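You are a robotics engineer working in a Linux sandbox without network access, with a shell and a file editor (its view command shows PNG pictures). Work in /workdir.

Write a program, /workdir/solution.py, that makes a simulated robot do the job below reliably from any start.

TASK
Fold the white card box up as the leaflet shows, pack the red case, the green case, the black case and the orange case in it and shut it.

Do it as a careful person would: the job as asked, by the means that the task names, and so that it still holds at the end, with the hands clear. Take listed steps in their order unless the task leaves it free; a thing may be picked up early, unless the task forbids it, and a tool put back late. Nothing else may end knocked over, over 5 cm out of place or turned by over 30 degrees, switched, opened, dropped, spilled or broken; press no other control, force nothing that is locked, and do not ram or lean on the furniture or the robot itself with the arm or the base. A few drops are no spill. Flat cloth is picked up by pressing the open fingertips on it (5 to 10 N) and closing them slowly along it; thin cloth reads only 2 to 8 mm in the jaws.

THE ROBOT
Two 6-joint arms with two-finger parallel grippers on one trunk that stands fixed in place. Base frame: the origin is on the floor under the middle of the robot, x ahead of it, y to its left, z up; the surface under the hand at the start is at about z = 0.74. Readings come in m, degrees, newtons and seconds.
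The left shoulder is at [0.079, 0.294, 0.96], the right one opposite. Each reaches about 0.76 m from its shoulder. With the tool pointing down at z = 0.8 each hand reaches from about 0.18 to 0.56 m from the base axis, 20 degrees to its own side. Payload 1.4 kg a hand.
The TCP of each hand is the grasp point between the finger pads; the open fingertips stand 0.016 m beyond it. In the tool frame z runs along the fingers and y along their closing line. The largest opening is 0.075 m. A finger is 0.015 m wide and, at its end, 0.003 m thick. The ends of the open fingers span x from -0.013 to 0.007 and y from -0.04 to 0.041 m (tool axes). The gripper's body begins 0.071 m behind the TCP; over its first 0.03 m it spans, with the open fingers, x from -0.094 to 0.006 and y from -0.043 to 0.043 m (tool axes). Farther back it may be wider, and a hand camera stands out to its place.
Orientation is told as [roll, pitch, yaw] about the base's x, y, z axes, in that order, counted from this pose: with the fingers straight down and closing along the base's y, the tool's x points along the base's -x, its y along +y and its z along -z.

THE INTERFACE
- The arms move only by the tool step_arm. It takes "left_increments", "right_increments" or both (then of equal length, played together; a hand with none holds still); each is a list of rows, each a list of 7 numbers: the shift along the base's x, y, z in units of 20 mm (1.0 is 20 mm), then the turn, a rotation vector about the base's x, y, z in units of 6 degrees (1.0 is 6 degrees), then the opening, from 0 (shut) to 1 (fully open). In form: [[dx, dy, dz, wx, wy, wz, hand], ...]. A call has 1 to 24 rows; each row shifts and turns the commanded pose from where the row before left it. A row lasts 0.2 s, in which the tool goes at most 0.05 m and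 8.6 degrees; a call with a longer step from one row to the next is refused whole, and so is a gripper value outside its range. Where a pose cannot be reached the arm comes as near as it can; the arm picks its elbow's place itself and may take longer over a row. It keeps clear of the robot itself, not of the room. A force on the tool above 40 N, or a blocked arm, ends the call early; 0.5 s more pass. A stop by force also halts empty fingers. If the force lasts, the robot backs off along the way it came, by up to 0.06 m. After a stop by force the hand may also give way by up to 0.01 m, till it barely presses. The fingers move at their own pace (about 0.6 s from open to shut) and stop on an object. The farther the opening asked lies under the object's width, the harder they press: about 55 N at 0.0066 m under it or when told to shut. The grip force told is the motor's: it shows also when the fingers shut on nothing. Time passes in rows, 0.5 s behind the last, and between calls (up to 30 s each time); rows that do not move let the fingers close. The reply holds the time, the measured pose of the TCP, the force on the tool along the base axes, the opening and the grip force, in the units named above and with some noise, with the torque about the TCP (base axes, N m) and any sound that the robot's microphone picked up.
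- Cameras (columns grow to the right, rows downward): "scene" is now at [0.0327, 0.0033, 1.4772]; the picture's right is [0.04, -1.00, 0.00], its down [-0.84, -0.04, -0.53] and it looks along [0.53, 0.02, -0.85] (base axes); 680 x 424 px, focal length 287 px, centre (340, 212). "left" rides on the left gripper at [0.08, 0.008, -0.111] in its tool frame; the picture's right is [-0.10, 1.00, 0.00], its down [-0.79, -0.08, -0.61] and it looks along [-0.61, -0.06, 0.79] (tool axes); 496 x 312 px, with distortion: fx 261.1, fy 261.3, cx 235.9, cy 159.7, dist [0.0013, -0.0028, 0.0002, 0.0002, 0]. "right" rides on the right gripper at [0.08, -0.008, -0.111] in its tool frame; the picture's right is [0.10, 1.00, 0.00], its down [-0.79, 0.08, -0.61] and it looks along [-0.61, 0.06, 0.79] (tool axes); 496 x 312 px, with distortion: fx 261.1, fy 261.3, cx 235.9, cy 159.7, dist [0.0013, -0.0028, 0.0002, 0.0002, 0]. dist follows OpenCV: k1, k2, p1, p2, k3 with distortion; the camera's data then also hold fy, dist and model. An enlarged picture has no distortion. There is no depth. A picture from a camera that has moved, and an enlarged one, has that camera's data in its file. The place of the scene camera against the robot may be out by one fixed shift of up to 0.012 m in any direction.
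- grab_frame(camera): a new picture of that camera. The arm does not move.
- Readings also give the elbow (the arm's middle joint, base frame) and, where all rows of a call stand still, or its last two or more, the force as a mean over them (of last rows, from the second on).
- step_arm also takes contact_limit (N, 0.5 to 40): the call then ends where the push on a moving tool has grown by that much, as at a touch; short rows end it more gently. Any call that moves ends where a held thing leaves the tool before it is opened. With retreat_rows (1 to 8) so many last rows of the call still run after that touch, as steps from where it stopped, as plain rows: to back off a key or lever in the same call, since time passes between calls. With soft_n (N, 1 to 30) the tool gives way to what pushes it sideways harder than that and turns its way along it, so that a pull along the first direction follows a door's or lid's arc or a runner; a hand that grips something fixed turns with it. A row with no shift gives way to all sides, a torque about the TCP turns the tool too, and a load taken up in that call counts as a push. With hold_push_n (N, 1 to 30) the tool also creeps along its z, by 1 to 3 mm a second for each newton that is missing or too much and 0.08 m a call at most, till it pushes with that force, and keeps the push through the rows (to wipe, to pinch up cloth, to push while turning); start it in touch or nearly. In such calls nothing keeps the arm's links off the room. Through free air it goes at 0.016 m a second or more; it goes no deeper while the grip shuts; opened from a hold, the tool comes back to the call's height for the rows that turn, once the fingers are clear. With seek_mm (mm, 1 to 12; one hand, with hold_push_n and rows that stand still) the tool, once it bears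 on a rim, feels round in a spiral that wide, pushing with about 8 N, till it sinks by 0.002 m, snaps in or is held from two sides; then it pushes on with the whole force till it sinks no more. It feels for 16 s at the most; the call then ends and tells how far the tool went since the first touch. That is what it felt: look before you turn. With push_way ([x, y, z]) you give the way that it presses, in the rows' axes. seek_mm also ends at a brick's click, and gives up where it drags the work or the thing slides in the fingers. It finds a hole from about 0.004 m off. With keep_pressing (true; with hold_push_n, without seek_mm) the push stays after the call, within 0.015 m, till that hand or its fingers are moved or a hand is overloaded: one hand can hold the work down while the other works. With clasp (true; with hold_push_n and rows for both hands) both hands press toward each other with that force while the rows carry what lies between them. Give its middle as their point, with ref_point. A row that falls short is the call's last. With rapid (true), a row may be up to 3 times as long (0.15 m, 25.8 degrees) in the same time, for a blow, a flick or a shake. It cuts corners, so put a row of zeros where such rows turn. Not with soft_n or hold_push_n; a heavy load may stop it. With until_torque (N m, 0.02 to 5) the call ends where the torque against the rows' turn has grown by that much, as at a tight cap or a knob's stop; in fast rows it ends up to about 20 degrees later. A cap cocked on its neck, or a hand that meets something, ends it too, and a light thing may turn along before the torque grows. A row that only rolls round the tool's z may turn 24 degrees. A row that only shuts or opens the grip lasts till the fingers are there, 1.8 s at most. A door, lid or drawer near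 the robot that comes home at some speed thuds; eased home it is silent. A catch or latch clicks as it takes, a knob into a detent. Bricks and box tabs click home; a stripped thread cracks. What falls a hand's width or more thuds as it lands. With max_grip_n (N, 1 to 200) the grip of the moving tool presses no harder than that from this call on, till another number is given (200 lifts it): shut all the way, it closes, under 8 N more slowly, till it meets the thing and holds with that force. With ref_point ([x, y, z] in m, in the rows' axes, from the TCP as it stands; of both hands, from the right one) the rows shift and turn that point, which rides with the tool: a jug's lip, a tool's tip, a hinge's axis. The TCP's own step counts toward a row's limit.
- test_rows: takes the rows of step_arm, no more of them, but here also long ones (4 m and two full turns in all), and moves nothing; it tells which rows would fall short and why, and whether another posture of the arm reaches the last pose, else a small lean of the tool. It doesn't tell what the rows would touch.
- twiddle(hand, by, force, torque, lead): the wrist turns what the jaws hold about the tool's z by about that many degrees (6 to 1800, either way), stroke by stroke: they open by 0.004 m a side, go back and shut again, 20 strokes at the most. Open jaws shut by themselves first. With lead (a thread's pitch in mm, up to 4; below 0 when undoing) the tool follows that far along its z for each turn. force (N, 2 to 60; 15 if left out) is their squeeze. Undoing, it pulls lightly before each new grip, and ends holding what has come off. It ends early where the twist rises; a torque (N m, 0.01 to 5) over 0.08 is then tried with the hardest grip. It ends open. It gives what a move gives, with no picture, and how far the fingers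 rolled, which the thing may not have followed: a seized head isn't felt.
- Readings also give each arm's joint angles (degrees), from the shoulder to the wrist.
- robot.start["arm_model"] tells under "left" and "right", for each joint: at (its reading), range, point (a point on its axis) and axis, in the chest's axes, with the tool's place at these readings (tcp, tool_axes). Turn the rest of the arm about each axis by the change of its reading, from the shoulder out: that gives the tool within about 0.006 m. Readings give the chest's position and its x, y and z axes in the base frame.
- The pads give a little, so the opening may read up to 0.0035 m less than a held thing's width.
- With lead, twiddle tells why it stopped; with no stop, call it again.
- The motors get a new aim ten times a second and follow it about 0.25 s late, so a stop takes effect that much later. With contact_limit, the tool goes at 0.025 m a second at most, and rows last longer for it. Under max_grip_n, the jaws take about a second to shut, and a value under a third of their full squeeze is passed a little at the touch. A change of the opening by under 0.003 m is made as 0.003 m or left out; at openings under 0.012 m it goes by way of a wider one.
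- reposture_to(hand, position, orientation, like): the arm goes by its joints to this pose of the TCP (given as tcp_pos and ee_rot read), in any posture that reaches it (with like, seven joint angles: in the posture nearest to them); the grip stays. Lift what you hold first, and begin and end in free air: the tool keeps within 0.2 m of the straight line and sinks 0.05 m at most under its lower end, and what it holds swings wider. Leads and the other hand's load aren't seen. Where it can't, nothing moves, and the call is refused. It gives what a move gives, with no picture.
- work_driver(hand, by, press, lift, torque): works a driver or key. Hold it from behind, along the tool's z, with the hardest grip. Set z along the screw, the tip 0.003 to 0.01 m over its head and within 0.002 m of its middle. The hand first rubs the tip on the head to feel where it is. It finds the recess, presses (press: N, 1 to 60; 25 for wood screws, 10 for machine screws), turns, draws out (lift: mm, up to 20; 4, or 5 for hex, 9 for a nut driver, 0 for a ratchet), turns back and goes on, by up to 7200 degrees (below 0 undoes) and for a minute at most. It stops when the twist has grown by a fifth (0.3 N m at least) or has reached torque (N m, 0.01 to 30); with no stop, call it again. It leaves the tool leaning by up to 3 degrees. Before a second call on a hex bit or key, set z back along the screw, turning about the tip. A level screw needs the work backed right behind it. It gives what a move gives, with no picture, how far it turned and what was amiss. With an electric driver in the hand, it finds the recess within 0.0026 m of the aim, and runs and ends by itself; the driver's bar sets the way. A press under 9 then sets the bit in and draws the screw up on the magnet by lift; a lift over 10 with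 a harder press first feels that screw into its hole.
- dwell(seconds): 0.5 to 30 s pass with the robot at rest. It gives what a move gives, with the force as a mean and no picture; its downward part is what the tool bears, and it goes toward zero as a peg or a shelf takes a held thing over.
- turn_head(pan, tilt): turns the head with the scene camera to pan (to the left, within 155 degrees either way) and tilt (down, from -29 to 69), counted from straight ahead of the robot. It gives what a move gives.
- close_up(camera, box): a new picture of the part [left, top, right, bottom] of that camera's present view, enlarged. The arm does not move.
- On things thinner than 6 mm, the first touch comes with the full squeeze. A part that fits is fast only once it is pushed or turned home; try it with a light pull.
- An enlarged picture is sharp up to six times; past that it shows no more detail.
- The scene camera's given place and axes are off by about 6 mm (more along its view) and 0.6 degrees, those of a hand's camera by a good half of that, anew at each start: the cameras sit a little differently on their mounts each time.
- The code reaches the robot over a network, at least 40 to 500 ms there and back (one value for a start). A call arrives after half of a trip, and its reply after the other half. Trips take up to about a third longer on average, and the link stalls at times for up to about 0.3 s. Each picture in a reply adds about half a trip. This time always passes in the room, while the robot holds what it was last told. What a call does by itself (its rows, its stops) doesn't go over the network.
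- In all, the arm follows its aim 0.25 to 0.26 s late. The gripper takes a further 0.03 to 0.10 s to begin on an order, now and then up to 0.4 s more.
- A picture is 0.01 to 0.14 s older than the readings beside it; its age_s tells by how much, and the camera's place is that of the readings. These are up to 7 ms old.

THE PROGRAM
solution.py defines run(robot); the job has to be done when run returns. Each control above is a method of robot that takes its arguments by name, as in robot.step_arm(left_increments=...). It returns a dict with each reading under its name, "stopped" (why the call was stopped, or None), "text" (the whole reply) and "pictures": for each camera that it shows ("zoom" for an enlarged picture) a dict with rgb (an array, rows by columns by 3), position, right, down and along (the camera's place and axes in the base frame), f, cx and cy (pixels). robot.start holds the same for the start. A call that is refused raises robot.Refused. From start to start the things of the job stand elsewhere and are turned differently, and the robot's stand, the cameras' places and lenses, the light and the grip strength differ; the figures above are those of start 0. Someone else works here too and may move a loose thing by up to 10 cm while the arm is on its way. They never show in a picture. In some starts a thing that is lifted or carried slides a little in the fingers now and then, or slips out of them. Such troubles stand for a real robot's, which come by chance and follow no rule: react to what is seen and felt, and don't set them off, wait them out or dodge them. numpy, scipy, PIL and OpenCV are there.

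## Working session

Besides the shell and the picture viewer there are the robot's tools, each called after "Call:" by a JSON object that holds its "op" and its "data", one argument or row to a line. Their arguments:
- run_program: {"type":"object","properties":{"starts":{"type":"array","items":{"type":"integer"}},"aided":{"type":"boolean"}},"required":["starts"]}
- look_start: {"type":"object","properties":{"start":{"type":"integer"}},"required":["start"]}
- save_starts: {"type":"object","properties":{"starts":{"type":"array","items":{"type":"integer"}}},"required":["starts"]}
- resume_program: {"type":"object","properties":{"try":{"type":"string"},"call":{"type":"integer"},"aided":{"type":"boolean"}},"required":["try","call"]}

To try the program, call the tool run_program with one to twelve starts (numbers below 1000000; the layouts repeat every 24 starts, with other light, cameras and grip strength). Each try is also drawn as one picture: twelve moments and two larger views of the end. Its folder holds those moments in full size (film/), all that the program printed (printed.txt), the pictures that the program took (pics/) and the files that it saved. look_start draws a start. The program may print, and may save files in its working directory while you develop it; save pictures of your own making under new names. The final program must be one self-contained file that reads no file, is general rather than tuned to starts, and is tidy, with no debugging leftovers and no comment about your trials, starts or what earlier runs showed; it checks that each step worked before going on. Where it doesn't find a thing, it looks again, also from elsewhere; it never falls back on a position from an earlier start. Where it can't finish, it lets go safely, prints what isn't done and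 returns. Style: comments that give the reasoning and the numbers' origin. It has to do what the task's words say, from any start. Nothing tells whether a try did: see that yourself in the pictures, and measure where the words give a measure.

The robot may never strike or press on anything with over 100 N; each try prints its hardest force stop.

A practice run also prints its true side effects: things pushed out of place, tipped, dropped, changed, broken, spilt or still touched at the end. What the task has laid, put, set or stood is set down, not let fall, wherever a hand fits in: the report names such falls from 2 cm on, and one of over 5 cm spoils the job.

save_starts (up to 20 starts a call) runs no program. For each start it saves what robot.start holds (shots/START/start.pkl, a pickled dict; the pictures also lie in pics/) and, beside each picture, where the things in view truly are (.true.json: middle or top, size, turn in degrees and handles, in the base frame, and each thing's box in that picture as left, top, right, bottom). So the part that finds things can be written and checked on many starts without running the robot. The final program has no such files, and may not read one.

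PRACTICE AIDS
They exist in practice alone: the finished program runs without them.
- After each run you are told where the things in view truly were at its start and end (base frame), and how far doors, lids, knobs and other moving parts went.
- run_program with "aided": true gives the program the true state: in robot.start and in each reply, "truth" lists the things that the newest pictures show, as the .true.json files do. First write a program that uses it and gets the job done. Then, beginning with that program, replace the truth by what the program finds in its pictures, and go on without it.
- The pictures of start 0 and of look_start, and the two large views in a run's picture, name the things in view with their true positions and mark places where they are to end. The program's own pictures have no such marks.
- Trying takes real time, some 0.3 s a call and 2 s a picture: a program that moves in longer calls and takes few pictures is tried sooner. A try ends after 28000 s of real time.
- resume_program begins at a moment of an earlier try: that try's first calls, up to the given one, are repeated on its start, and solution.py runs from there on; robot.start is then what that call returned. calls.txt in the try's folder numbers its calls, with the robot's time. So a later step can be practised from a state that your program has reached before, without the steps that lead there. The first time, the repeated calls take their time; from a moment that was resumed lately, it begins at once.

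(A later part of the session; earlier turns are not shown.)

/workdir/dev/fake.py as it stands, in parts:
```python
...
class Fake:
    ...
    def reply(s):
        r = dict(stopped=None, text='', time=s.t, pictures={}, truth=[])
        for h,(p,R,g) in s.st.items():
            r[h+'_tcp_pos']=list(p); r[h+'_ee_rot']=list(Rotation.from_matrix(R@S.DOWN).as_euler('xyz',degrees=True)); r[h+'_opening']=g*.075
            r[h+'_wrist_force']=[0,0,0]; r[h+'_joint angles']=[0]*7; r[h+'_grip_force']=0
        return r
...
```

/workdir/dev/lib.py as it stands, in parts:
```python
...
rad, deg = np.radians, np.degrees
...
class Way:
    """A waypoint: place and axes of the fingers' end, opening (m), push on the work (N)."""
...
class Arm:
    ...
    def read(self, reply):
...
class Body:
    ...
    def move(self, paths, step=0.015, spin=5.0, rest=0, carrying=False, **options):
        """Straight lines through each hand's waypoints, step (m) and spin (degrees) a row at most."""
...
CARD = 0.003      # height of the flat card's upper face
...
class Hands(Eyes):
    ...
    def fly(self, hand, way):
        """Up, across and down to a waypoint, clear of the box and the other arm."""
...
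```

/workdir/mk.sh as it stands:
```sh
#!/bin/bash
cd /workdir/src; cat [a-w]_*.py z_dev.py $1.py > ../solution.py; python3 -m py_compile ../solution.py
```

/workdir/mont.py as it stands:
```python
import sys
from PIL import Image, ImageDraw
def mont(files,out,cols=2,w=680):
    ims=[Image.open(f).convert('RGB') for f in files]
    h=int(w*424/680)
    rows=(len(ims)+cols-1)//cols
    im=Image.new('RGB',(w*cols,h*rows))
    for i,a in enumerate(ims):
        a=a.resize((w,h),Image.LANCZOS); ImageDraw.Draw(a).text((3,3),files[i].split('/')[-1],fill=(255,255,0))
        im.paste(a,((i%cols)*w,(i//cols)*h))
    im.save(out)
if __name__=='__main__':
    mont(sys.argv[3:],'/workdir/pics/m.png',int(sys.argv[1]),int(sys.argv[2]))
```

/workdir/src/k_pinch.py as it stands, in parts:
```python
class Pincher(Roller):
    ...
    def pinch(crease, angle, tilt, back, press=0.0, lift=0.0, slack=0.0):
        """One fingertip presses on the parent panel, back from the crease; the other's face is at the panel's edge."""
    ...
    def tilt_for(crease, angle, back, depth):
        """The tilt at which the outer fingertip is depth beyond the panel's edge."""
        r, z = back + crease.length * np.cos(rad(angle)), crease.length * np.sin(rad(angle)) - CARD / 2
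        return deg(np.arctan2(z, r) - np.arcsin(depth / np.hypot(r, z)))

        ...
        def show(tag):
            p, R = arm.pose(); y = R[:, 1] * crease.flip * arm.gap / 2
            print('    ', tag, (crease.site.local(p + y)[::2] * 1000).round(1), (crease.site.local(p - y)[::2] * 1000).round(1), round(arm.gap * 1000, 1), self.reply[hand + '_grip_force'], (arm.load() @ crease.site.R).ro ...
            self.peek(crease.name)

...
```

```bash
cd /workdir && cat src/i_carry.py src/j_wall.py src/k_pinch.py src/z_dev.py src/x1.py; echo ------; tail -40 runs/048_start11/solution.py
```

```text
# ---------------------------------------------------------------- moving the box and the cases

def between(a, b, t):
    return Frame(a.x + t * (b.x - a.x), a.y + t * (b.y - a.y), a.yaw + t * wrap(b.yaw - a.yaw))


def riding(frame, grip, lift=0.0, gap=None):
    """The waypoint of a grip that is given in a frame."""
    return Way(frame(grip.p) + [0, 0, lift], frame.R @ grip.R, grip.gap if gap is None else gap)


class Carrier(Ears):
    def wall_grips(self):
        """Grips from above on the standing walls, 22 mm deep, in the box frame."""
        for name in ("left side", "right side"):
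            angle, s = self.angles.get(name, 0), np.sign(PANELS[name][1][1])
            if angle > 55:
                for lean in (90 - angle, 0):
                    for yaw in (0, 180):
                        for pitch in (0, 15, -15):
                            point = np.array([0, s * (0.0865 + 0.02 * np.sin(rad(lean))), 0.021])
                            yield name, Way(point, rot_x(rad(-s * lean)) @ from_angles(0, pitch, yaw), 0.035), 1e-4 * abs(pitch) + 0.002 * (lean == 0)

    def plan_carry(self, target):
        best = (-1, None, None)
        for name, grip, cost in self.wall_grips():
            points = self.obstacles([name])
            for hand in HANDS:
                margins = [room(hand, riding(self.box, grip), points)]
                margins += [room(hand, riding(between(self.box, target, t), grip)) for t in (0.33, 0.67, 1)]
                best = max(best, (min(*margins, 0.012) - cost, hand, grip), key=lambda option: option[0])
        return best

    def carry(self, hand, grip, target):
        """Slide the box to a new place by one of its walls."""
        self.fly(hand, riding(self.box, grip))
        self.move({hand: Way(gap=0.0)}, rest=4, max_grip_n=20)
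        self.trace(hand)
        count = int(max(np.hypot(target.x - self.box.x, target.y - self.box.y) / 0.03, abs(wrap(target.yaw - self.box.yaw)) / 0.15)) + 1
        path = [riding(between(self.box, target, t), grip, 0.004, 0.0) for t in np.linspace(0, 1, count + 1)]
        self.move({hand: path + [riding(target, grip, 0, 0.0)]}, step=0.01, spin=3.0)
        self.trace(hand)
        self.move({hand: Way(gap=grip.gap)}, rest=2)
        self.box = target

    def move_case(self, hand, grip, start, end):
        self.fly(hand, riding(start, grip, 0.025, 0.062))
        self.move({hand: riding(start, grip, 0, 0.062)}, step=0.008)
        self.move({hand: Way(gap=0.0)}, rest=4, max_grip_n=15)
        self.trace(hand)
        self.fly(hand, riding(end, grip, 0.015, 0.0))
        self.trace(hand)
        self.move({hand: [riding(end, grip, 0, 0.0), Way(push=(0, 0, -1.5))]}, step=0.005)
        self.move({hand: Way(gap=0.050)}, rest=2)
        self.move({hand: riding(end, grip, 0.03, 0.050)})

    def plan_case(self, hand, start, ends, points=()):
        best = (-1, None, None)
        for quarter in range(4):
            for pitch in (0, -15, -30, 15):
                grip = Way((0, 0, 0.006), from_angles(0, pitch, 90 * quarter), 0.062)
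                first = room(hand, riding(start, grip))
                for end in ends:
                    score = min(first, room(hand, riding(end, grip, 0, 0.05), points), 0.01) - 1e-4 * abs(pitch)
                    best = max(best, (score, grip, end), key=lambda option: option[0])
        return best


# ---------------------------------------------------------------- the front wall

class Roller(Carrier):
    def kink(self, crease):
        """Pinch the standing wall's upper part and bend it in against the wall."""
        hand = crease.hand

        def pinch(wall, tilt, gap, push=(0, 0)):
            r, z = 0.046 * np.cos(rad(wall)), 0.046 * np.sin(rad(wall)) + CARD / 2
            return crease.at(r + max(gap, CARD) / 2, z, push, tilt, max(gap, CARD)).after(Way(gap=0)), gap

        def held(wall, tilt, gap=0.0, push=(0, 0)):
            way = crease.at(0.046 * np.cos(rad(wall)) + gap / 2, 0.046 * np.sin(rad(wall)) + CARD / 2, push, tilt, gap)
            return way

        self.move({hand: [held(78, 9, 0.02, (-1, 0)), held(78, 9, 0.02, (-1, 0)), held(78, 9, 0.0)]}, step=0.006, max_grip_n=30, rest=3)
        self.trace(hand); self.peek('front wall')
        self.move({hand: [held(55, -5), held(30, -12), held(8, -17, 0, (0, -2))]}, step=0.004, spin=3.0, rest=1)
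        self.trace(hand); self.peek('front wall')
        self.move({hand: [held(20, -10), held(33, 0)]}, step=0.004, spin=3.0)
        self.move({hand: held(33, 0, 0.03)}, rest=2)
        self.move({hand: Way(self.arm[hand].goal.p + [0, 0, 0.06])})
        self.peek('front wall')

    def roll_over(self, crease):
        """The outer finger stands the wall up, then the inner one rolls its upper part down over the ears."""
        hand = crease.hand

        def tip(r, z, tilt, gap, *push):
            """By the tip of the finger that is nearer to the floor's middle."""
            return crease.at((r + gap * np.cos(rad(tilt))) / 1000, (z - gap * np.sin(rad(tilt))) / 1000, push or (0, 0), tilt, gap / 1000)

        self.fly(hand, tip(72, 50, 20, 44))
        self.move({hand: [tip(53, 53, 20, 44, -0.5, 0), tip(33, 61, 20, 44, -1.4, 0), tip(12, 65, 20, 44, -2, -1.2),
                          tip(-9, 61, 20, 44, -2, -3), tip(-20, 55, 20, 44, -1, -6)]}, step=0.005)
        self.trace(hand); self.peek('front wall')
        self.angles.update({"front wall": 78, "wall top": 66, "inner wall": 19})
        self.let_go(other(hand))
        for name in ("left side", "right side"):
            self.press_side(other(hand), name)
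            self.trace(hand); self.peek('front wall')
        self.park([other(hand)])
        checkpoint(self, 'seated')
        self.roll_home(crease)

    def roll_home(self, crease):
        hand = crease.hand

        def tip(r, z, tilt, gap, *push):
            """By the tip of the finger that is nearer to the floor's middle."""
            return crease.at((r + gap * np.cos(rad(tilt))) / 1000, (z - gap * np.sin(rad(tilt))) / 1000, push or (0, 0), tilt, gap / 1000)

        self.move({hand: [tip(-25, 45, 15, 36, 1, -6.5), tip(-28, 35, 8, 32, 1, -7.5), tip(-27, 25, 0, 30, 1, -6.5)]}, step=0.004, max_grip_n=200)
        self.trace(hand); self.peek('front wall')
        self.move({hand: [tip(-31, 13, 0, 33, 0.5, -6), tip(-31, 3, 0, 33, 0, -4)]}, step=0.004)
        self.trace(hand); self.peek('front wall')
        self.move({hand: tip(-4, 3, 0, 0, 0, -2)}, rest=4, step=0.005)
        checkpoint(self, 'shut')
        for gap in (0.0, 0.0045, 0.008, 0.0112):
            self.move({hand: Way(gap=gap, push=(0, 0, -2))}, rest=6)
            self.trace(hand); self.peek('front wall')
            print(self.reply[hand + '_grip_force'])
        self.move({hand: tip(-14, 3, 0, 22)}, rest=2)
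        self.trace(hand); self.peek('front wall')
        self.move({hand: tip(-35, 6, 0, 60)}, rest=2)

    def press_side(self, hand, name):
        """Push a side wall upright for a moment, clear of the other hand."""
        points, there = self.obstacles([name]), balls(other(hand), self.arm[other(hand)].goal)
        back = -np.sign(PANELS[name][1][1])
        best = (-1, None)
        for flip in (1, -1):
            for lean in (-30, -20, -10, 0, 10, 20, 30):
                for along in (0, 0.015, 0.03):
                    crease = Crease(self.box, name, hand, flip, lean, back * along)
                    ways = [crease.at(0.026, 0.028, (0, 0), 5, 0.04), crease.at(0.001, 0.028, (-2.2, 0), 0, 0.03)]
                    margin = min(min(room(hand, w, points) for w in ways), 0.008)
                    if margin > 0:
                        margin = min(margin, *(apart(balls(hand, w), there) for w in ways))
                    best = max(best, (margin - 0.05 * along - 2e-5 * abs(lean), ways, flip, lean, along), key=lambda option: option[0])
        print(name, best[0], best[2:])
        ways = best[1]
        self.fly(hand, ways[0])
        self.move({hand: ways[1]}, step=0.005, rest=1)
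        self.trace(hand); self.peek('front wall')
        self.move({hand: ways[0]}, step=0.006)

    def plan_press_top(self, hand):
        """Shut fingers that lean over the floor, their sloping edge across the top of the front wall."""
        there = balls(other(hand), self.arm[other(hand)].goal)
        best = (-1, None)
        for v in (-0.07, -0.055, -0.04, 0.04, 0.055, 0.07):
            for yaw in (-30, -15, 0, 15, 30):
                for pitch in (20, 28, 36):
                    for roll in (-20, -10, 0, 10, 20):
                        R = self.box.R @ from_angles(roll, pitch, yaw)
                        way = Way(self.box(-0.055, v, 0.048) - R @ [-0.014, 0, -0.008], R, 0.0)
                        margin = min(room(hand, way), 0.01)
                        if margin > 0:
                            margin += min(apart(balls(hand, way), there), 0.03) - 1e-4 * (abs(roll) + pitch) - 0.05 * abs(v)
                        best = max(best, (margin, way, v, yaw, pitch, roll), key=lambda option: option[0])
        print(best[0], best[2:], apart(balls(hand, best[1]), there))
        return best[1]


class Pincher(Roller):
    @staticmethod
    def pinch(crease, angle, tilt, back, press=0.0, lift=0.0, slack=0.0):
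        """One fingertip presses on the parent panel, back from the crease; the other's face is at the panel's edge."""
        inner, line = np.array([-back, CARD]), np.array([np.cos(rad(tilt)), np.sin(rad(tilt))])
        edge = crease.length * np.array([np.cos(rad(angle)), np.sin(rad(angle))]) + [0, CARD / 2]
        gap = (edge - inner) @ line + CARD / 2 * abs(np.sin(rad(angle - tilt))) + slack
        way = crease.at(*(inner + gap * line), (0, -press), -tilt, gap)
        way.twist = crease.site.R @ [0, -press * gap / 2 * line[0] - lift * crease.length * crease.lift, 0]
        return way

    @staticmethod
    def tilt_for(crease, angle, back, depth):
        """The tilt at which the outer fingertip is depth beyond the panel's edge."""
        r, z = back + crease.length * np.cos(rad(angle)), crease.length * np.sin(rad(angle)) - CARD / 2
        return deg(np.arctan2(z, r) - np.arcsin(depth / np.hypot(r, z)))

    def plan_pinch(self, name, top, alongs=(0.0,)):
        points, best = self.obstacles(family(name)), (-1, None)
        for hand in HANDS:
            for flip in (1, -1):
                for lean in (0, 10, 20, -10, -20):
                    for along in alongs:
                        crease = Crease(self.box, name, hand, flip, lean, along)
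                        ways = [self.pinch(crease, 0, -2.5, 0.022, slack=0.007), self.pinch(crease, 45, 30, 0.016), self.pinch(crease, top, top - 88, 0.014)]
                        margin = min(min(room(hand, w, points) for w in ways), 0.015)
                        best = max(best, (margin - 2e-4 * abs(lean), crease), key=lambda option: option[0])
        return best

    def fold_up(self, crease, top, press=24):
        hand, arm, length = crease.hand, self.arm[crease.hand], crease.length

        def show(tag):
            p, R = arm.pose(); y = R[:, 1] * crease.flip * arm.gap / 2
            print('    ', tag, (crease.site.local(p + y)[::2] * 1000).round(1), (crease.site.local(p - y)[::2] * 1000).round(1), round(arm.gap * 1000, 1), self.reply[hand + '_grip_force'], (arm.load() @ crease.site.R).round(), round(back * 1000), end=' ')
            self.peek(crease.name)

        back, bent, slack = min(0.074 - 0.007 - length, 0.028), 0.0, 0.007
        first = self.pinch(crease, 0, -2.5, back, slack=slack)
        self.fly(hand, Way(first.p + [0, 0, 0.012], first.R, first.gap))
        self.move({hand: first}, step=0.004, max_grip_n=200)
        for _ in range(3):
            depth = length * np.sin(rad(bent)) + CARD / 2
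            self.move({hand: self.pinch(crease, bent, -3, back, press, -1.5, slack)}, step=0.005)
            show('down')
            if bent > 14:
                break
            opening, held = arm.goal.gap - slack - 0.004, 0
            for start, end in ((bent, 17), (17, 28), (28, 38), (38, 47)):
                way = self.pinch(crease, start, self.tilt_for(crease, start, back, depth), back, press, -1.5 if start == bent else 1)
                self.move({hand: Way(way.p, way.R, opening, way.push, way.twist)}, rest=1)
                show(('shut', start))
                if self.reply[hand + "_grip_force"] < 3:
                    break
                held, back = start, back + arm.gap - way.gap
                way = self.pinch(crease, end, self.tilt_for(crease, end, back, depth), back, press, 1)
                self.move({hand: Way(way.p, way.R, opening, way.push, way.twist)}, spin=3)
                show(('up', end))
                if self.reply[hand + "_grip_force"] > 1:
                    held = end
                opening -= 0.0032
            bent = max(bent, 0.55 * (held - 14))
            slack = 0.006
            self.move({hand: self.pinch(crease, bent, self.tilt_for(crease, end, back, depth), back, press, 0, 0.004 + slack)}, rest=1)
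        for part in ([(bent, -2), (45, 17), (65, 26)], [(90, 34), (top - 20, top - 94)], [(top, top - 87)]):
            self.move({hand: [self.pinch(crease, angle, tilt, back, 0.7 * press, 1) for angle, tilt in part]}, step=0.004, spin=3, rest=1)
            show(part[-1])
        self.move({hand: [self.pinch(crease, 110, 30, back, 10, 0.6), self.pinch(crease, 55, 5, back, 5)]}, step=0.004, spin=3)
        self.let_go(hand)


import pickle, glob, sys
from PIL import Image
np.set_printoptions(precision=2, suppress=True, linewidth=200)
class Tap:
    def __init__(s, robot, n=0):
        s._r = robot; s.n = n; s.start = robot.start; s.Refused = robot.Refused; s.truth = robot.start.get('truth'); s.t = 0
    def __getattr__(s, name):
        f = getattr(s._r, name)
        def g(**k):
            s.n += 1
            r = f(**k)
            if r.get('pictures'): s.truth = r.get('truth')
            s.t = r.get('time', s.t)
            return r
        return g
def checkpoint(j, name):
    d = {k: v for k, v in j.__dict__.items() if k != 'robot'}
    pickle.dump((j.robot.n, plainify(d)), open(f'ck_{name}.pkl', 'wb')); print('CK', name, j.robot.n, j.robot.t)
def plainify(o):
    if type(o).__name__ in ('Arm', 'Way', 'Frame', 'View'): return {'__c': type(o).__name__, 'd': plainify(o.__dict__)}
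    if isinstance(o, dict): return {k: plainify(v) for k, v in o.items()}
    if isinstance(o, (list, tuple)): return type(o)(plainify(v) for v in o)
    return o
def revive(o):
    if isinstance(o, dict) and '__c' in o:
        c = globals()[o['__c']]; x = c.__new__(c); x.__dict__.update(revive(o['d'])); o['__c'] == 'Way' and x.__dict__.setdefault('twist', np.zeros(3)); return x
    if isinstance(o, dict): return {k: revive(v) for k, v in o.items()}
    if isinstance(o, (list, tuple)): return type(o)(revive(v) for v in o)
    return o
def restore(cls, robot, run, name):
    n, d = pickle.load(open(glob.glob(f'/workdir/runs/{run:03d}_*/ck_{name}.pkl')[0], 'rb'))
    j = cls.__new__(cls); j.__dict__.update(revive(d)); j.robot = Tap(robot, n); return j
def state(j):
    t = j.robot.truth or []
    sh = lambda n: ''.join(w[0] for w in n[15:].split()) + ('' if n[15:] != 'left side' else '')
    return ' '.join(f"{sh(o['name'])}={o['now']:.0f}" for o in t if 'now' in o and 'box' in o['name']) + ' ' + str([(o['centre'], o['yaw'] + 90, o['tilt']) for o in t if o['name'] == 'white card box'])
def snap(j, name, at=(0, 0, .02), r=.1, cam='scene'):
    v = j.look_at(j.box(np.array(at) + np.array([[r, r, 0], [-r, -r, 0], [r, -r, 0], [-r, r, 0]]) * [.6, 1, 1]), 0) if cam == 'scene' else j.look(cam)
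    Image.fromarray(v.rgb).save(name + '.png')
    pickle.dump(plainify(dict(view=v, box=j.box, truth=j.robot.truth, arm=j.arm)), open(name + '.pkl', 'wb'))
    print(name, j.robot.t, state(j)); return v
def tell(j, tag, hs=HANDS):
    print(tag, *[f"{h[0]}: {j.box.local(j.arm[h].pose()[0])*1000} miss{j.arm[h].miss()@j.box.R*1000} load{j.arm[h].load()@j.box.R} gap{j.arm[h].gap*1000:.1f}" for h in hs])
def W(j, p, rpy=None, gap=None, push=(0, 0, 0), off=(0, 0, 0)):
    R = j.box.R @ (from_angles(*rpy) if len(np.shape(rpy)) == 1 else rpy)
    return Way(j.box(np.array(p) / 1000) - R @ np.array(off) / 1000, R, None if gap is None else gap / 1000, j.box.R @ np.array(push, float))
def ang(j, name, at=(0, 0, .02), r=.05, save=None):
    v = j.look_at(j.box(np.array(at) + np.array([[r, r, 0], [-r, -r, 0]])), 0)
    if save: Image.fromarray(v.rgb).save(save + '.png')
    return ([o['now'] for o in j.robot.truth if o['name'] == 'white card box ' + name] or [None])[0]
def where(j):
    j.look('scene'); return [(o['centre'], round(o['yaw'] + 90, 1)) for o in j.robot.truth if o['name'] == 'white card box']

TRUE = {n: 'white card box ' + n.replace('wing', 'lid wing').replace('flap', 'lid flap') for n in PANELS}
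def true_box(t):
    b = [o for o in t if o['name'] == 'white card box'][0]
    yaw = rad(b['yaw'] + 90); P = []; Q = []
    for n in ('left side', 'right side', 'front wall', 'back wall'):
        for o in t:
            if o['name'] == TRUE[n]: P.append(PANELS[n][1][:2]); Q.append(o['pivot'][:2])
    P = np.array(P + [[0, 0]]); Q = np.array(Q + [b['centre'][:2]])
    f = least_squares(lambda x: np.r_[(P @ rot_z(x[2])[:2, :2].T + x[:2] - Q).ravel(), (x[2] - yaw) * .06], [*b['centre'][:2], yaw]).x
    return Frame(*f), b['tilt']
def cheat(j, tag=None):
    v = j.look_at(j.box(np.array([[-.15, .13, 0], [-.15, -.13, 0], [.25, .12, 0], [.25, -.12, 0]])), 0)
    t = j.robot.truth
    if not any(o['name'] == 'white card box' for o in t): j.look('scene'); t = j.robot.truth
    prior = (j.box, dict(j.angles))
    b, tilt = true_box(t); j.box = Frame(b.x + .0041, b.y + .0038, b.yaw + rad(.3))
    j.angles = dict(j.angles); j.angles.update({n: o['now'] for n in PANELS for o in t if o['name'] == TRUE[n] and 'now' in o})
    j.cases = dict(getattr(j, 'cases', {})); j.cases.update({o['name'][:-5]: Frame(o['centre'][0] + .004, o['centre'][1] + .004, rad(o['yaw'])) for o in t if o['name'].endswith(' case')})
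    if tag:
        Image.fromarray(v.rgb).save(tag + '.png')
        pickle.dump(plainify(dict(view=v, box=j.box, angles=j.angles, truth=t, arm=j.arm, prior=prior)), open(tag + '.pkl', 'wb'))
    print('>', tag, round(j.robot.t), j.box, tilt, ' '.join(f"{''.join(w[0] for w in n.split()) if ' ' in n else n}={a:.0f}" for n, a in j.angles.items() if abs(a) > .5))
def tracer(j, hand):
    a = j.arm[hand]; print('   ', hand[0], (j.box.local(a.pose()[0]) * 1000).round(), 'miss', (a.miss() @ j.box.R * 1000).round(), 'push', (a.goal.push @ j.box.R).round(1), 'load', (a.load() @ j.box.R).round(1), round(a.gap * 1000, 1), *[l for l in j.reply['text'].split('\n') if 'ound' in l or 'lick' in l])
def peek(j, name, only=None):
    j.k = getattr(j, 'k', 0) + 1
    v = j.look_at(j.box(PANELS[name][1] + np.array([[.07, .07, 0], [-.07, -.07, .05]])), 0); Image.fromarray(v.rgb).save(f'p{j.k:02d}.png')
    print('        ', j.k, ' '.join(f"{''.join(w[0] for w in n.split()) if ' ' in n else n}={o['now']:.0f}" for n in PANELS for o in j.robot.truth if o['name'] == TRUE[n] and 'now' in o and (abs(o['now']) > .5)))
Body.peek = peek; Body.trace = tracer
def run(robot):
    j = restore(Pincher, robot, 48, 'wall'); j.k = 0
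    for name in ('flap', 'right wing'):
        score, c = j.plan_pinch(name, 135)
        print(name, score, c.hand, c.flip, c.lean)
        j.fold_up(c, 135)
        j.angles[name] = 72
        j.park(); cheat(j, name)
------
            if o['name'] == TRUE[n]: P.append(PANELS[n][1][:2]); Q.append(o['pivot'][:2])
    P = np.array(P + [[0, 0]]); Q = np.array(Q + [b['centre'][:2]])
    f = least_squares(lambda x: np.r_[(P @ rot_z(x[2])[:2, :2].T + x[:2] - Q).ravel(), (x[2] - yaw) * .06], [*b['centre'][:2], yaw]).x
    return Frame(*f), b['tilt']
def cheat(j, tag=None):
    v = j.look_at(j.box(np.array([[-.15, .13, 0], [-.15, -.13, 0], [.25, .12, 0], [.25, -.12, 0]])), 0)
    t = j.robot.truth
    if not any(o['name'] == 'white card box' for o in t): j.look('scene'); t = j.robot.truth
    prior = (j.box, dict(j.angles))
    b, tilt = true_box(t); j.box = Frame(b.x + .0041, b.y + .0038, b.yaw + rad(.3))
    j.angles = dict(j.angles); j.angles.update({n: o['now'] for n in PANELS for o in t if o['name'] == TRUE[n] and 'now' in o})
    j.cases = dict(getattr(j, 'cases', {})); j.cases.update({o['name'][:-5]: Frame(o['centre'][0] + .004, o['centre'][1] + .004, rad(o['yaw'])) for o in t if o['name'].endswith(' case')})
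    if tag:
        Image.fromarray(v.rgb).save(tag + '.png')
        pickle.dump(plainify(dict(view=v, box=j.box, angles=j.angles, truth=t, arm=j.arm, prior=prior)), open(tag + '.pkl', 'wb'))
    print('>', tag, round(j.robot.t), j.box, tilt, ' '.join(f"{''.join(w[0] for w in n.split()) if ' ' in n else n}={a:.0f}" for n, a in j.angles.items() if abs(a) > .5))
def tracer(j, hand):
    a = j.arm[hand]; print('   ', hand[0], (j.box.local(a.pose()[0]) * 1000).round(), 'miss', (a.miss() @ j.box.R * 1000).round(), 'push', (a.goal.push @ j.box.R).round(1), 'load', (a.load() @ j.box.R).round(1), round(a.gap * 1000, 1), *[l for l in j.reply['text'].split('\n') if 'ound' in l or 'lick' in l])
def peek(j, name, only=None):
    j.k = getattr(j, 'k', 0) + 1
    v = j.look_at(j.box(PANELS[name][1] + np.array([[.07, .07, 0], [-.07, -.07, .05]])), 0); Image.fromarray(v.rgb).save(f'p{j.k:02d}.png')
    print('        ', j.k, ' '.join(f"{''.join(w[0] for w in n.split()) if ' ' in n else n}={o['now']:.0f}" for n in PANELS for o in j.robot.truth if o['name'] == TRUE[n] and 'now' in o and (abs(o['now']) > .5)))
Body.peek = peek; Body.trace = tracer
def run(robot):
    j = restore(Roller, robot, 47, 'shut'); j.k = 0
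    j.angles.update({'front wall': 90, 'wall top': 90, 'inner wall': 90, 'left side': 90, 'right side': 90, 'left front ear': 90, 'right front ear': 90})
    hand = 'right'
    j.move({hand: Way(gap=0.0075, push=(0, 0, -2))}, rest=2)
    w = j.plan_press_top('left')
    j.hold('left', w, 5)
    for f in (10, 15, 20, 25):
        j.move({'left': Way(push=(0, 0, -f))}, rest=2)
        j.trace('left'); j.peek('front wall')
        if 'lick' in j.reply['text']: break
    j.move({hand: Way(gap=0.03)}, rest=3); j.trace('right'); j.peek('front wall')
    j.let_go('left')
    j.move({hand: Way(gap=0.075)}, rest=3); j.peek('front wall')
    j.park()
    cheat(j, 'end')
    checkpoint(j, 'wall')
```

```bash
cd /workdir && ls runs/048_start11 runs/049_start11 && cat runs/049_start11/printed.txt | head -60; ls pics start0 start0/pics | head -60
```

```text
runs/048_start11:
calls.txt
ck_wall.pkl
end.pkl
end.png
film
film.png
p01.png
p02.png
p03.png
p04.png
p05.png
p06.png
pics
printed.txt
solution.py

runs/049_start11:
calls.txt
film
film.png
flap.pkl
flap.png
p01.png
p02.png
p03.png
p04.png
p05.png
p06.png
p07.png
p08.png
p09.png
p10.png
p11.png
p12.png
p13.png
p14.png
p15.png
p16.png
p17.png
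p18.png
pics
printed.txt
right wing.pkl
right wing.png
solution.py
flap 0.011345802993610455 left 1 10
     down [43.6 -3.2] [-26.2  -1. ] 69.8 0.0 [-3. -0. 21.] 28          1 flap=6 ls=89 lbe=80 lw=5 rs=89 rbe=79 rw=2
     ('shut', 0.0) [35.7 -3.1] [-23.7  -1.2] 59.4 2.9 [-2. -0. 21.] 28          2 flap=6 ls=89 lbe=80 lw=5 rs=89 rbe=79 rw=2
     down [46.2 -3.1] [-22.8  -1.1] 69.1 0.1 [-3. -1. 20.] 28          3 flap=6 ls=89 lbe=80 lw=5 rs=89 rbe=79 rw=2
     ('shut', 0.0) [37.2 -2.8] [-22.2  -0.9] 59.4 0.5 [-2. -0. 21.] 28          4 flap=6 ls=89 lbe=80 lw=5 rs=89 rbe=79 rw=2
     down [47.5 -2.9] [-21.3  -1. ] 68.8 0.0 [-2. -0. 21.] 28          5 flap=6 ls=89 lbe=80 lw=5 rs=89 rbe=79 rw=2
     ('shut', 0.0) [38.8 -2.7] [-19.9  -1. ] 58.7 0.1 [-2. -0. 21.] 28          6 flap=6 ls=89 lbe=80 lw=5 rs=89 rbe=79 rw=2
     (65, 26) [26.6 26.4] [-19.5   2. ] 52.2 0.1 [-0. -0. 13.] 28          7 flap=6 ls=89 lbe=80 lw=5 rs=89 rbe=79 rw=2
     (115, 41) [ 3.7 25.7] [-18.7   4.8] 30.6 0.1 [ 1.  0. 14.] 28          8 flap=6 ls=89 lbe=80 lw=5 rs=89 rbe=79 rw=2
     (135, 48) [-6.2 22.1] [-19.2   6.3] 20.5 0.1 [ 1.  0. 16.] 28          9 flap=6 ls=89 lbe=80 lw=5 rs=89 rbe=79 rw=2
> flap 654 (0.3611, 0.0338, 90.3 deg) 0 ls=90 lfe=90 rs=90 rfe=90 rbe=79 fw=90 wt=90 iw=90 lbe=80 flap=6 lw=5 rw=2
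right wing 0.011336869636976133 left 1 10
     down [37.9 -4.8] [-31.8  -0.4] 69.8 0.0 [-2.  0. 22.] 28          10 iw=97 flap=6 lbe=80 lw=5 rs=89 rbe=79 rw=2
     ('shut', 0.0) [30.  -3.9] [-28.2  -0.4] 58.3 2.6 [-2.  0. 23.] 28          11 iw=97 flap=6 lbe=80 lw=5 rs=89 rbe=79 rw=2
     down [39.8 -4.3] [-27.8  -0.7] 67.7 0.6 [-2.  0. 22.] 28          12 iw=97 flap=6 lbe=80 lw=5 rs=89 rbe=79 rw=2
     ('shut', 0.0) [31.1 -3.7] [-26.8  -0.5] 58.0 1.1 [-2.  0. 23.] 28          13 iw=97 flap=6 lbe=80 lw=5 rs=89 rbe=79 rw=3
     down [41.6 -4.4] [-27.1  -0.9] 68.8 0.2 [-2.  0. 23.] 28          14 iw=97 flap=6 lbe=80 lw=5 rs=89 rbe=79 rw=3
     ('shut', 0.0) [32.1 -3.5] [-25.8  -0.7] 58.0 0.1 [-2.  0. 22.] 28          15 iw=97 flap=6 lbe=80 lw=5 rs=89 rbe=79 rw=3
     (65, 26) [23. 25.] [-22.9   1.7] 51.5 0.1 [ 3. -0. 10.] 28          16 flap=6 ls=89 lbe=80 lw=5 rs=89 rbe=79 rw=3
     (115, 41) [-3.8 21. ] [-27.1   1.1] 30.6 0.0 [5. 0. 9.] 28          17 iw=97 flap=6 ls=89 lbe=80 lw=5 rs=89 rbe=79 rw=3
     (135, 48) [-13.   17.5] [-27.1   2. ] 20.9 0.1 [ 5. -0. 11.] 28          18 iw=97 flap=6 ls=89 lbe=80 lw=5 rs=89 rbe=79 rw=3
> right wing 699 (0.3621, 0.0338, 90.3 deg) 0 ls=90 lfe=90 rs=90 rfe=90 rbe=79 fw=90 wt=90 iw=90 lbe=80 flap=6 lw=5 rw=3
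pics:
leaf.png
m.png
s11.png
starts.png
tops.png
tops2.png

start0:
pics

start0/pics:
000_left.json
000_left.png
000_right.json
000_right.png
000_scene.json
000_scene.png
```

View /workdir/runs/048_start11/end.png

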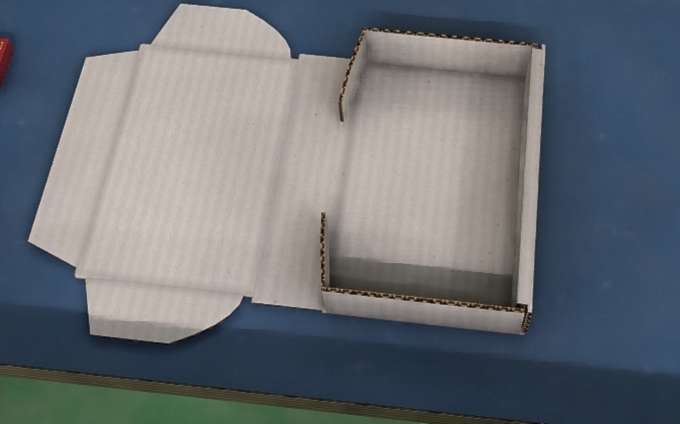

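```bash
cd /workdir && python3 - <<'E'
s=open('src/k_pinch.py').read()
a=s.index("        back, bent, slack = min(")
b=s.index("        for part in ([(bent, -2)")
new='''        back, bent, slack = min(0.074 - 0.007 - length, 0.028), 0.0, 0.007
        first = self.pinch(crease, 0, -2.5, back, slack=slack)
        self.fly(hand, Way(first.p + [0, 0, 0.012], first.R, first.gap))
        self.move({hand: first}, step=0.004, max_grip_n=200)
        need = 2.0 * crease.lift
        for _ in range(3):
            depth = length * np.sin(rad(bent)) + CARD / 2
            self.move({hand: self.pinch(crease, bent, -3, back, press, -1.5, slack)}, step=0.005)
            show('down')
            if bent > 12:
                break
            opening, held = arm.goal.gap - slack - 0.001, 0
            for start, end in ((bent, 17), (17, 28), (28, 38), (38, 47)):
                for _ in range(4 if start == bent else 2):
                    opening -= 0.0032
                    way = self.pinch(crease, start, self.tilt_for(crease, start, back, depth), back, press, -1.5 if start == bent else 1)
                    self.move({hand: Way(way.p, way.R, opening, way.push, way.twist)}, rest=1)
                    show(('shut', start))
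                    back += arm.gap - way.gap
                    if self.reply[hand + "_grip_force"] > need * np.cos(rad(start)):
                        break
                if self.reply[hand + "_grip_force"] < 3:
                    break
                held = start
                way = self.pinch(crease, end, self.tilt_for(crease, end, back, depth), back, press, 1)
                self.move({hand: Way(way.p, way.R, opening, way.push, way.twist)}, spin=3)
                show(('up', end))
                if self.reply[hand + "_grip_force"] > 1:
                    held = end
            bent = max(bent, 0.55 * (held - 14))
            slack = 0.006
            back = max(back, 0.018)
            self.move({hand: self.pinch(crease, bent, self.tilt_for(crease, end, back, depth), back, press, 0, 0.004 + slack)}, rest=1)
'''
open('src/k_pinch.py','w').write(s[:a]+new+s[b:])
E
./mk.sh x1
```

```text
(no output)
```

Call:
{"op": "resume_program", "data": {
  "try": "048_start11",
  "call": 305,
  "aided": true
}}

```text
start 11: the program ran to its end; ended at 763 s after 121 calls; force stops 0; side effects: none; picture: runs/050_start11/film.png
truly, at the start (base frame, m): white card box middle [0.408, -0.022, 0.741], turned -95.0 degrees; red case middle [0.374, 0.252, 0.749], turned 41.0 degrees; white card box inside top [0.41, -0.022, 0.743], turned -95.0 degrees; green case middle [0.328, 0.166, 0.749], turned -9.0 degrees; black case middle [0.371, -0.205, 0.749], turned 134.0 degrees; orange case middle [0.516, -0.233, 0.749], turned -113.0 degrees; white card box left front ear middle [0.332, 0.093, 0.741], turned to -0.0 degrees (shut 90.0, open 0.0); white card box left side middle [0.417, 0.086, 0.741], turned to 0.0 degrees (shut 90.0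, open 0.0); white card box wall top middle [0.3, -0.013, 0.741], turned to -0.0 degrees (shut 90.0, open 0.0); white card box right front ear middle [0.315, -0.123, 0.741], turned to -0.0 degrees (shut 90.0, open 0.0); white card box front wall middle [0.325, -0.015, 0.741], turned to -0.0 degrees (shut 90.0, open 0.0); white card box inner wall middle [0.276, -0.011, 0.741], turned to 0.0 degrees (shut 90.0, open 0.0); white card box right side middle [0.4, -0.13, 0.741], turned to 0.0 degrees (shut 90.0, open 0.0); white card box left back ear middle [0.499, 0.079, 0.741], turned to 0.0 degrees (shut 90.0, open 0.0); slim brass core middle [0.34, -0.33, 0.751], turned -90.0 degrees; white card box back wall middle [0.491, -0.028, 0.741], turned to -0.0 degrees (shut 90.0, open 0.0)
truly, at the end (base frame, m): white card box middle [0.356, 0.026, 0.742], turned 0.0 degrees; red case middle [0.408, 0.354, 0.749], turned -1.0 degrees; white card box inside top [0.356, 0.028, 0.743], turned 0.0 degrees; green case middle [0.329, 0.357, 0.749], turned -1.0 degrees; black case middle [0.269, -0.268, 0.749], turned -1.0 degrees; orange case middle [0.516, -0.233, 0.749], turned -113.0 degrees; stout brass core middle [0.34, -0.39, 0.751], turned -90.0 degrees; slim brass core middle [0.34, -0.33, 0.751], turned -90.0 degrees; pressure plate middle [0.325, -0.5, 0.744], turned -90.0 degrees; white card box lid flap middle [0.355, 0.261, 0.745], turned to 12.5 degrees (shut 90.0, open 0.0); yellow mould half middle [0.43, -0.36, 0.748], turned -90.0 degrees; white card box left lid wing middle [0.258, 0.19, 0.743], turned to 5.0 degrees (shut 90.0, open 0.0); mould clamp middle [0.46, -0.5, 0.776], turned -90.0 degrees; thumb nut middle [0.34, -0.615, 0.747], turned -90.0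 degrees; white card box lid middle [0.355, 0.187, 0.741], turned to 0.0 degrees (shut 90.0, open 0.0); brass sprue bush middle [0.52, -0.36, 0.762], turned -90.0 degrees
truly, parts that move: white card box left front ear turns from 90 (shut) to 0 (open) degrees: -0 at the start, -0 to -0 on the way, -0 at the end; white card box left side turns from 90 (shut) to 0 (open) degrees: 0 at the start, 0 to 0 on the way, 0 at the end; white card box wall top turns from 90 (shut) to 0 (open) degrees: -0 at the start, -0 to -0 on the way, -0 at the end; white card box right front ear turns from 90 (shut) to 0 (open) degrees: -0 at the start, -0 to -0 on the way, -0 at the end; white card box front wall turns from 90 (shut) to 0 (open) degrees: -0 at the start, -0 to -0 on the way, -0 at the end; white card box inner wall turns from 90 (shut) to 0 (open) degrees: 0 at the start, 0 to 0 on the way, 0 at the end; white card box right side turns from 90 (shut) to 0 (open) degrees: 0 at the start, 0 to 88.7 on the way, 88.6 at the end; white card box left back ear turns from 90 (shut) to 0 (open) degrees: 0 at the start, 0 to 80.2 on the way, 80.1 at the end
.2 3.3 [-1. -0. 20.] 20          32 flap=12 lbe=80 lw=5 rs=89 rbe=79 rw=30
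     ('shut', 28) [27.  11.2] [-19.   -0.6] 47.5 0.1 [-1. -0. 19.] 20          33 flap=12 lbe=80 lw=5 rs=89 rbe=79 rw=10
     ('shut', 28) [23.1 10.2] [-19.7  -1.2] 44.3 0.0 [-1. -0. 20.] 15          34 flap=12 lbe=80 lw=5 rs=89 rbe=79 rw=10
     down [36.4 -4.6] [-20.4  -0.9] 56.9 0.6 [-2.  0. 22.] 18          35 flap=12 lbe=80 lw=5 rs=89 rbe=79 rw=10
     ('shut', 7.700000000000001) [29.2 -3.9] [-19.3  -0.6] 48.6 4.1 [-2.  0. 22.] 18          36 flap=12 lbe=80 lw=5 rs=89 rbe=79 rw=10
     ('shut', 7.700000000000001) [29.  -4.4] [-15.9  -0.9] 45.0 2.4 [-2.  0. 23.] 15          37 flap=12 lbe=80 lw=5 rs=89 rbe=79 rw=10
     ('shut', 7.700000000000001) [29.  -4.2] [-12.3  -0.9] 41.4 3.1 [-1.  0. 22.] 11          38 flap=12 lbe=80 lw=5 rs=89 rbe=79 rw=10
     ('shut', 7.700000000000001) [29.2 -4.4] [-8.9 -1.2] 38.2 3.4 [-1.  0. 22.] 8          39 flap=12 lbe=80 lw=5 rs=89 rbe=79 rw=10
     ('up', 17) [30.1  1. ] [-8.1 -0.9] 38.2 2.6 [-2. -0. 21.] 4          40 flap=12 lbe=80 lw=5 rs=89 rbe=79 rw=19
     ('shut', 17) [29.9  1. ] [-6.7 -1.1] 36.7 9.2 [-2. -0. 21.] 4          41 flap=12 lbe=80 lw=5 rs=89 rbe=79 rw=19
     ('up', 28) [27.3  6.6] [-7.8 -1.5] 36.0 5.9 [-1. -0. 20.] 3          42 flap=12 lbe=80 lw=5 rs=89 rbe=79 rw=30
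     ('shut', 28) [26.6  6.4] [-4.9 -1.2] 32.4 2.8 [ 0. -0. 18.] 3          43 flap=12 lbe=80 lw=5 rs=89 rbe=79 rw=26
     ('shut', 28) [25.3  6.1] [-5.  -1.7] 31.3 16.2 [-0. -0. 20.] -1          44 flap=12 lbe=80 lw=5 rs=89 rbe=79 rw=27
     ('up', 38) [24.2 12.9] [-4.1 -0.5] 31.3 14.9 [ 0. -0. 20.] -2          45 flap=12 lbe=80 lw=5 rs=89 rbe=79 rw=37
     ('shut', 38) [24. 14.] [-1.5  1.5] 28.4 17.6 [ 1. -0. 20.] -2          46 flap=12 lbe=80 lw=5 rs=89 rbe=79 rw=39
     ('up', 47) [18.7 16.9] [-3.6 -0.6] 28.4 16.5 [-0. -1. 22.] -5          47 flap=12 lbe=80 lw=5 rs=89 rbe=79 rw=51
     down [51.9 -1.2] [-5.  -1.2] 56.9 0.1 [-1.  1. 21.] 18          48 flap=12 lbe=80 lw=5 rs=89 rbe=79 rw=20
     (65, 26) [27.4 21.6] [-10.9   1.6] 43.2 0.0 [ 4. -0.  8.] 18          49 flap=12 lbe=80 lw=5 rs=89 rbe=79 rw=20
     (115, 41) [-1.3 15.5] [-18.3   1.2] 22.3 0.2 [ 6. -0.  8.] 18          50 flap=12 lbe=80 lw=5 rs=89 rbe=79 rw=20
     (135, 48) [-7.7 13.7] [-18.4   2. ] 15.8 0.0 [ 5. -0. 10.] 18          51 flap=12 lbe=80 lw=5 rs=89 rbe=79 rw=20
> right wing 763 (0.3601, 0.0298, 90.3 deg) 0 ls=90 lfe=90 rs=90 rfe=90 rbe=79 fw=90 wt=90 iw=90 lbe=80 flap=12 lw=5 rw=72
```

```bash
cd /workdir && cut -c1-150 runs/050_start11/printed.txt | sed 's/lbe=80//; s/rs=89//; s/rbe=79//; s/ls=89//' | head -36; python3 mont.py 4 400 runs/050_start11/p0[1-9].png runs/050_start11/p1[0-2].png
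```

```text
flap 0.011345802993610455 left 1 10
     down [43.3 -3.3] [-26.4  -0.9] 69.8 0.0 [-3. -0. 21.] 28          1 flap=6  lw=5  rw=2
     ('shut', 0.0) [36.1 -3.1] [-23.7  -1.2] 59.8 6.3 [-2. -0. 22.] 28          2 flap=6  lw=5  rw=2
     ('shut', 0.0) [36.9 -3.3] [-20.3  -1.3] 57.2 6.9 [-2. -0. 22.] 25          3 flap=7  lw=5  rw=2
     ('shut', 0.0) [36.5 -3.5] [-17.   -1.6] 53.6 8.1 [-2. -0. 21.] 22          4 flap=7  lw=5  rw=2
     ('shut', 0.0) [36.6 -3. ] [-13.3  -1. ] 50.0 2.4 [-2. -0. 22.] 19          5 flap=7  lw=5  rw=2
     down [45.1 -2.8] [-13.9  -0.8] 59.0 0.1 [-2. -1. 20.] 18          6 flap=7  lw=5  rw=2
     ('shut', 0.0) [36.  -2.9] [-13.   -0.9] 49.0 3.0 [-2. -1. 19.] 18          7 flap=7  lw=5  rw=2
     ('shut', 0.0) [37.  -2.9] [-9.4 -0.8] 46.4 3.0 [-2. -1. 20.] 14          8 flap=7  lw=5  rw=2
     ('shut', 0.0) [36.7 -2.9] [-6.1 -0.9] 42.8 3.7 [-1. -1. 20.] 12          9 flap=7  lw=5  rw=2
     ('shut', 0.0) [36.9 -2.9] [-2.3 -0.8] 39.2 2.6 [-1. -1. 20.] 8          10 flap=7  lw=5  rw=2
     down [53.7 -0.9] [-5.  -1.1] 58.7 0.0 [-1. -0. 21.] 18          11 flap=7  lw=5  rw=2
     ('shut', 0.0) [43.1 -1.9] [-5.1 -1. ] 48.2 0.1 [-1. -1. 21.] 18          12 flap=7  lw=5  rw=2
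     ('shut', 0.0) [41.1 -2.5] [-4.3 -0.9] 45.4 0.0 [-1. -1. 20.] 13          13 flap=7  lw=5  rw=2
     ('shut', 0.0) [38.9 -2.8] [-3.9 -1. ] 42.8 3.5 [-1. -1. 20.] 11          14 flap=7  lw=5  rw=2
     ('shut', 0.0) [37.3 -2.9] [-2.3 -0.9] 39.6 4.0 [-1. -1. 20.] 8          15 flap=7  lw=5  rw=2
     ('up', 17) [34.8  7.1] [-3.8 -0.1] 39.2 2.0 [-2. -0. 19.] 5          16 flap=21  lw=5  rw=2
     ('shut', 17) [34.6  6.9] [-2.5 -0.1] 37.8 9.6 [-2. -0. 20.] 5          17 flap=21  lw=5  rw=2
     ('shut', 17) [33.3  6.4] [ 0.5 -0.1] 33.5 3.3 [-2. -0. 19.] 3          18 flap=17  lw=5  rw=2
     ('up', 28) [31.5 14. ] [1.  1.1] 33.1 1.6 [-1.  0. 19.] -1          19 flap=25  lw=5  rw=2
     ('shut', 28) [31.5 14.1] [2.4 1.5] 31.7 13.5 [-1.  0. 19.] -1          20 flap=25  lw=5  rw=2
     ('up', 38) [28.5 21.5] [3.  3.4] 31.3 13.3 [-0.  1. 21.] -3          21 flap=36  lw=5  rw=2
     ('shut', 38) [28.4 21.6] [3.2 3.6] 31.0 28.3 [-1.  1. 21.] -3          22 flap=36  lw=5  rw=2
     ('up', 47) [22.6 24.1] [5.8 6.2] 24.5 0.1 [-1.  1. 23.] -3          23 bw=-1 lid=-2 flap=3  lw=5  rw=2
     (65, 26) [41.8 26.1] [4.3 3.3] 43.9 0.0 [ 3. -1. 12.] 18          24 bw=-1 lid=-2 flap=4  lw=5  rw=2
     (115, 41) [19.9 22.1] [4.  5.9] 22.7 0.1 [ 6. -1. 12.] 18          25 bw=-1 lid=-2 flap=7  lw=5  rw=2
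     (135, 48) [10.1 19.2] [0.4 6.8] 15.8 0.1 [ 5. -1. 13.] 18          26 flap=10  lw=5   rw=2
> flap 690 (0.3611, 0.0298, 90.3 deg) 0 ls=90 lfe=90 rs=90 rfe=90  fw=90 wt=90 iw=90  flap=12 lw=5 rw=2
right wing 0.011336869636976133 left 1 10
     down [37.  -4.6] [-31.6  -0. ] 68.8 0.1 [-3.  0. 22.] 28          27 flap=12  lw=5   rw=2
     ('shut', 0.0) [31.1 -3.7] [-27.5  -0.5] 58.7 5.4 [-2.  0. 22.] 28          28 flap=12  lw=5   rw=3
     ('shut', 0.0) [30.8 -4.3] [-25.5  -0.9] 56.5 10.5 [-2.  0. 22.] 25          29 flap=12  lw=5   rw=2
     ('up', 17) [31.5  5.9] [-23.5  -0.7] 55.4 5.4 [-2. -0. 20.] 22          30 flap=12  lw=5   rw=19
     ('shut', 17) [31.8  6.3] [-21.1  -0.6] 53.3 8.4 [-2. -0. 20.] 22          31 flap=12  lw=5   rw=19
     ('up', 28) [28.5 11.8] [-22.1  -0.7] 52.2 3.3 [-1. -0. 20.] 20          32 flap=12  lw=5   rw=30
     ('shut', 28) [27.  11.2] [-19.   -0.6] 47.5 0.1 [-1. -0. 19.] 20          33 flap=12  lw=5   rw=10
```

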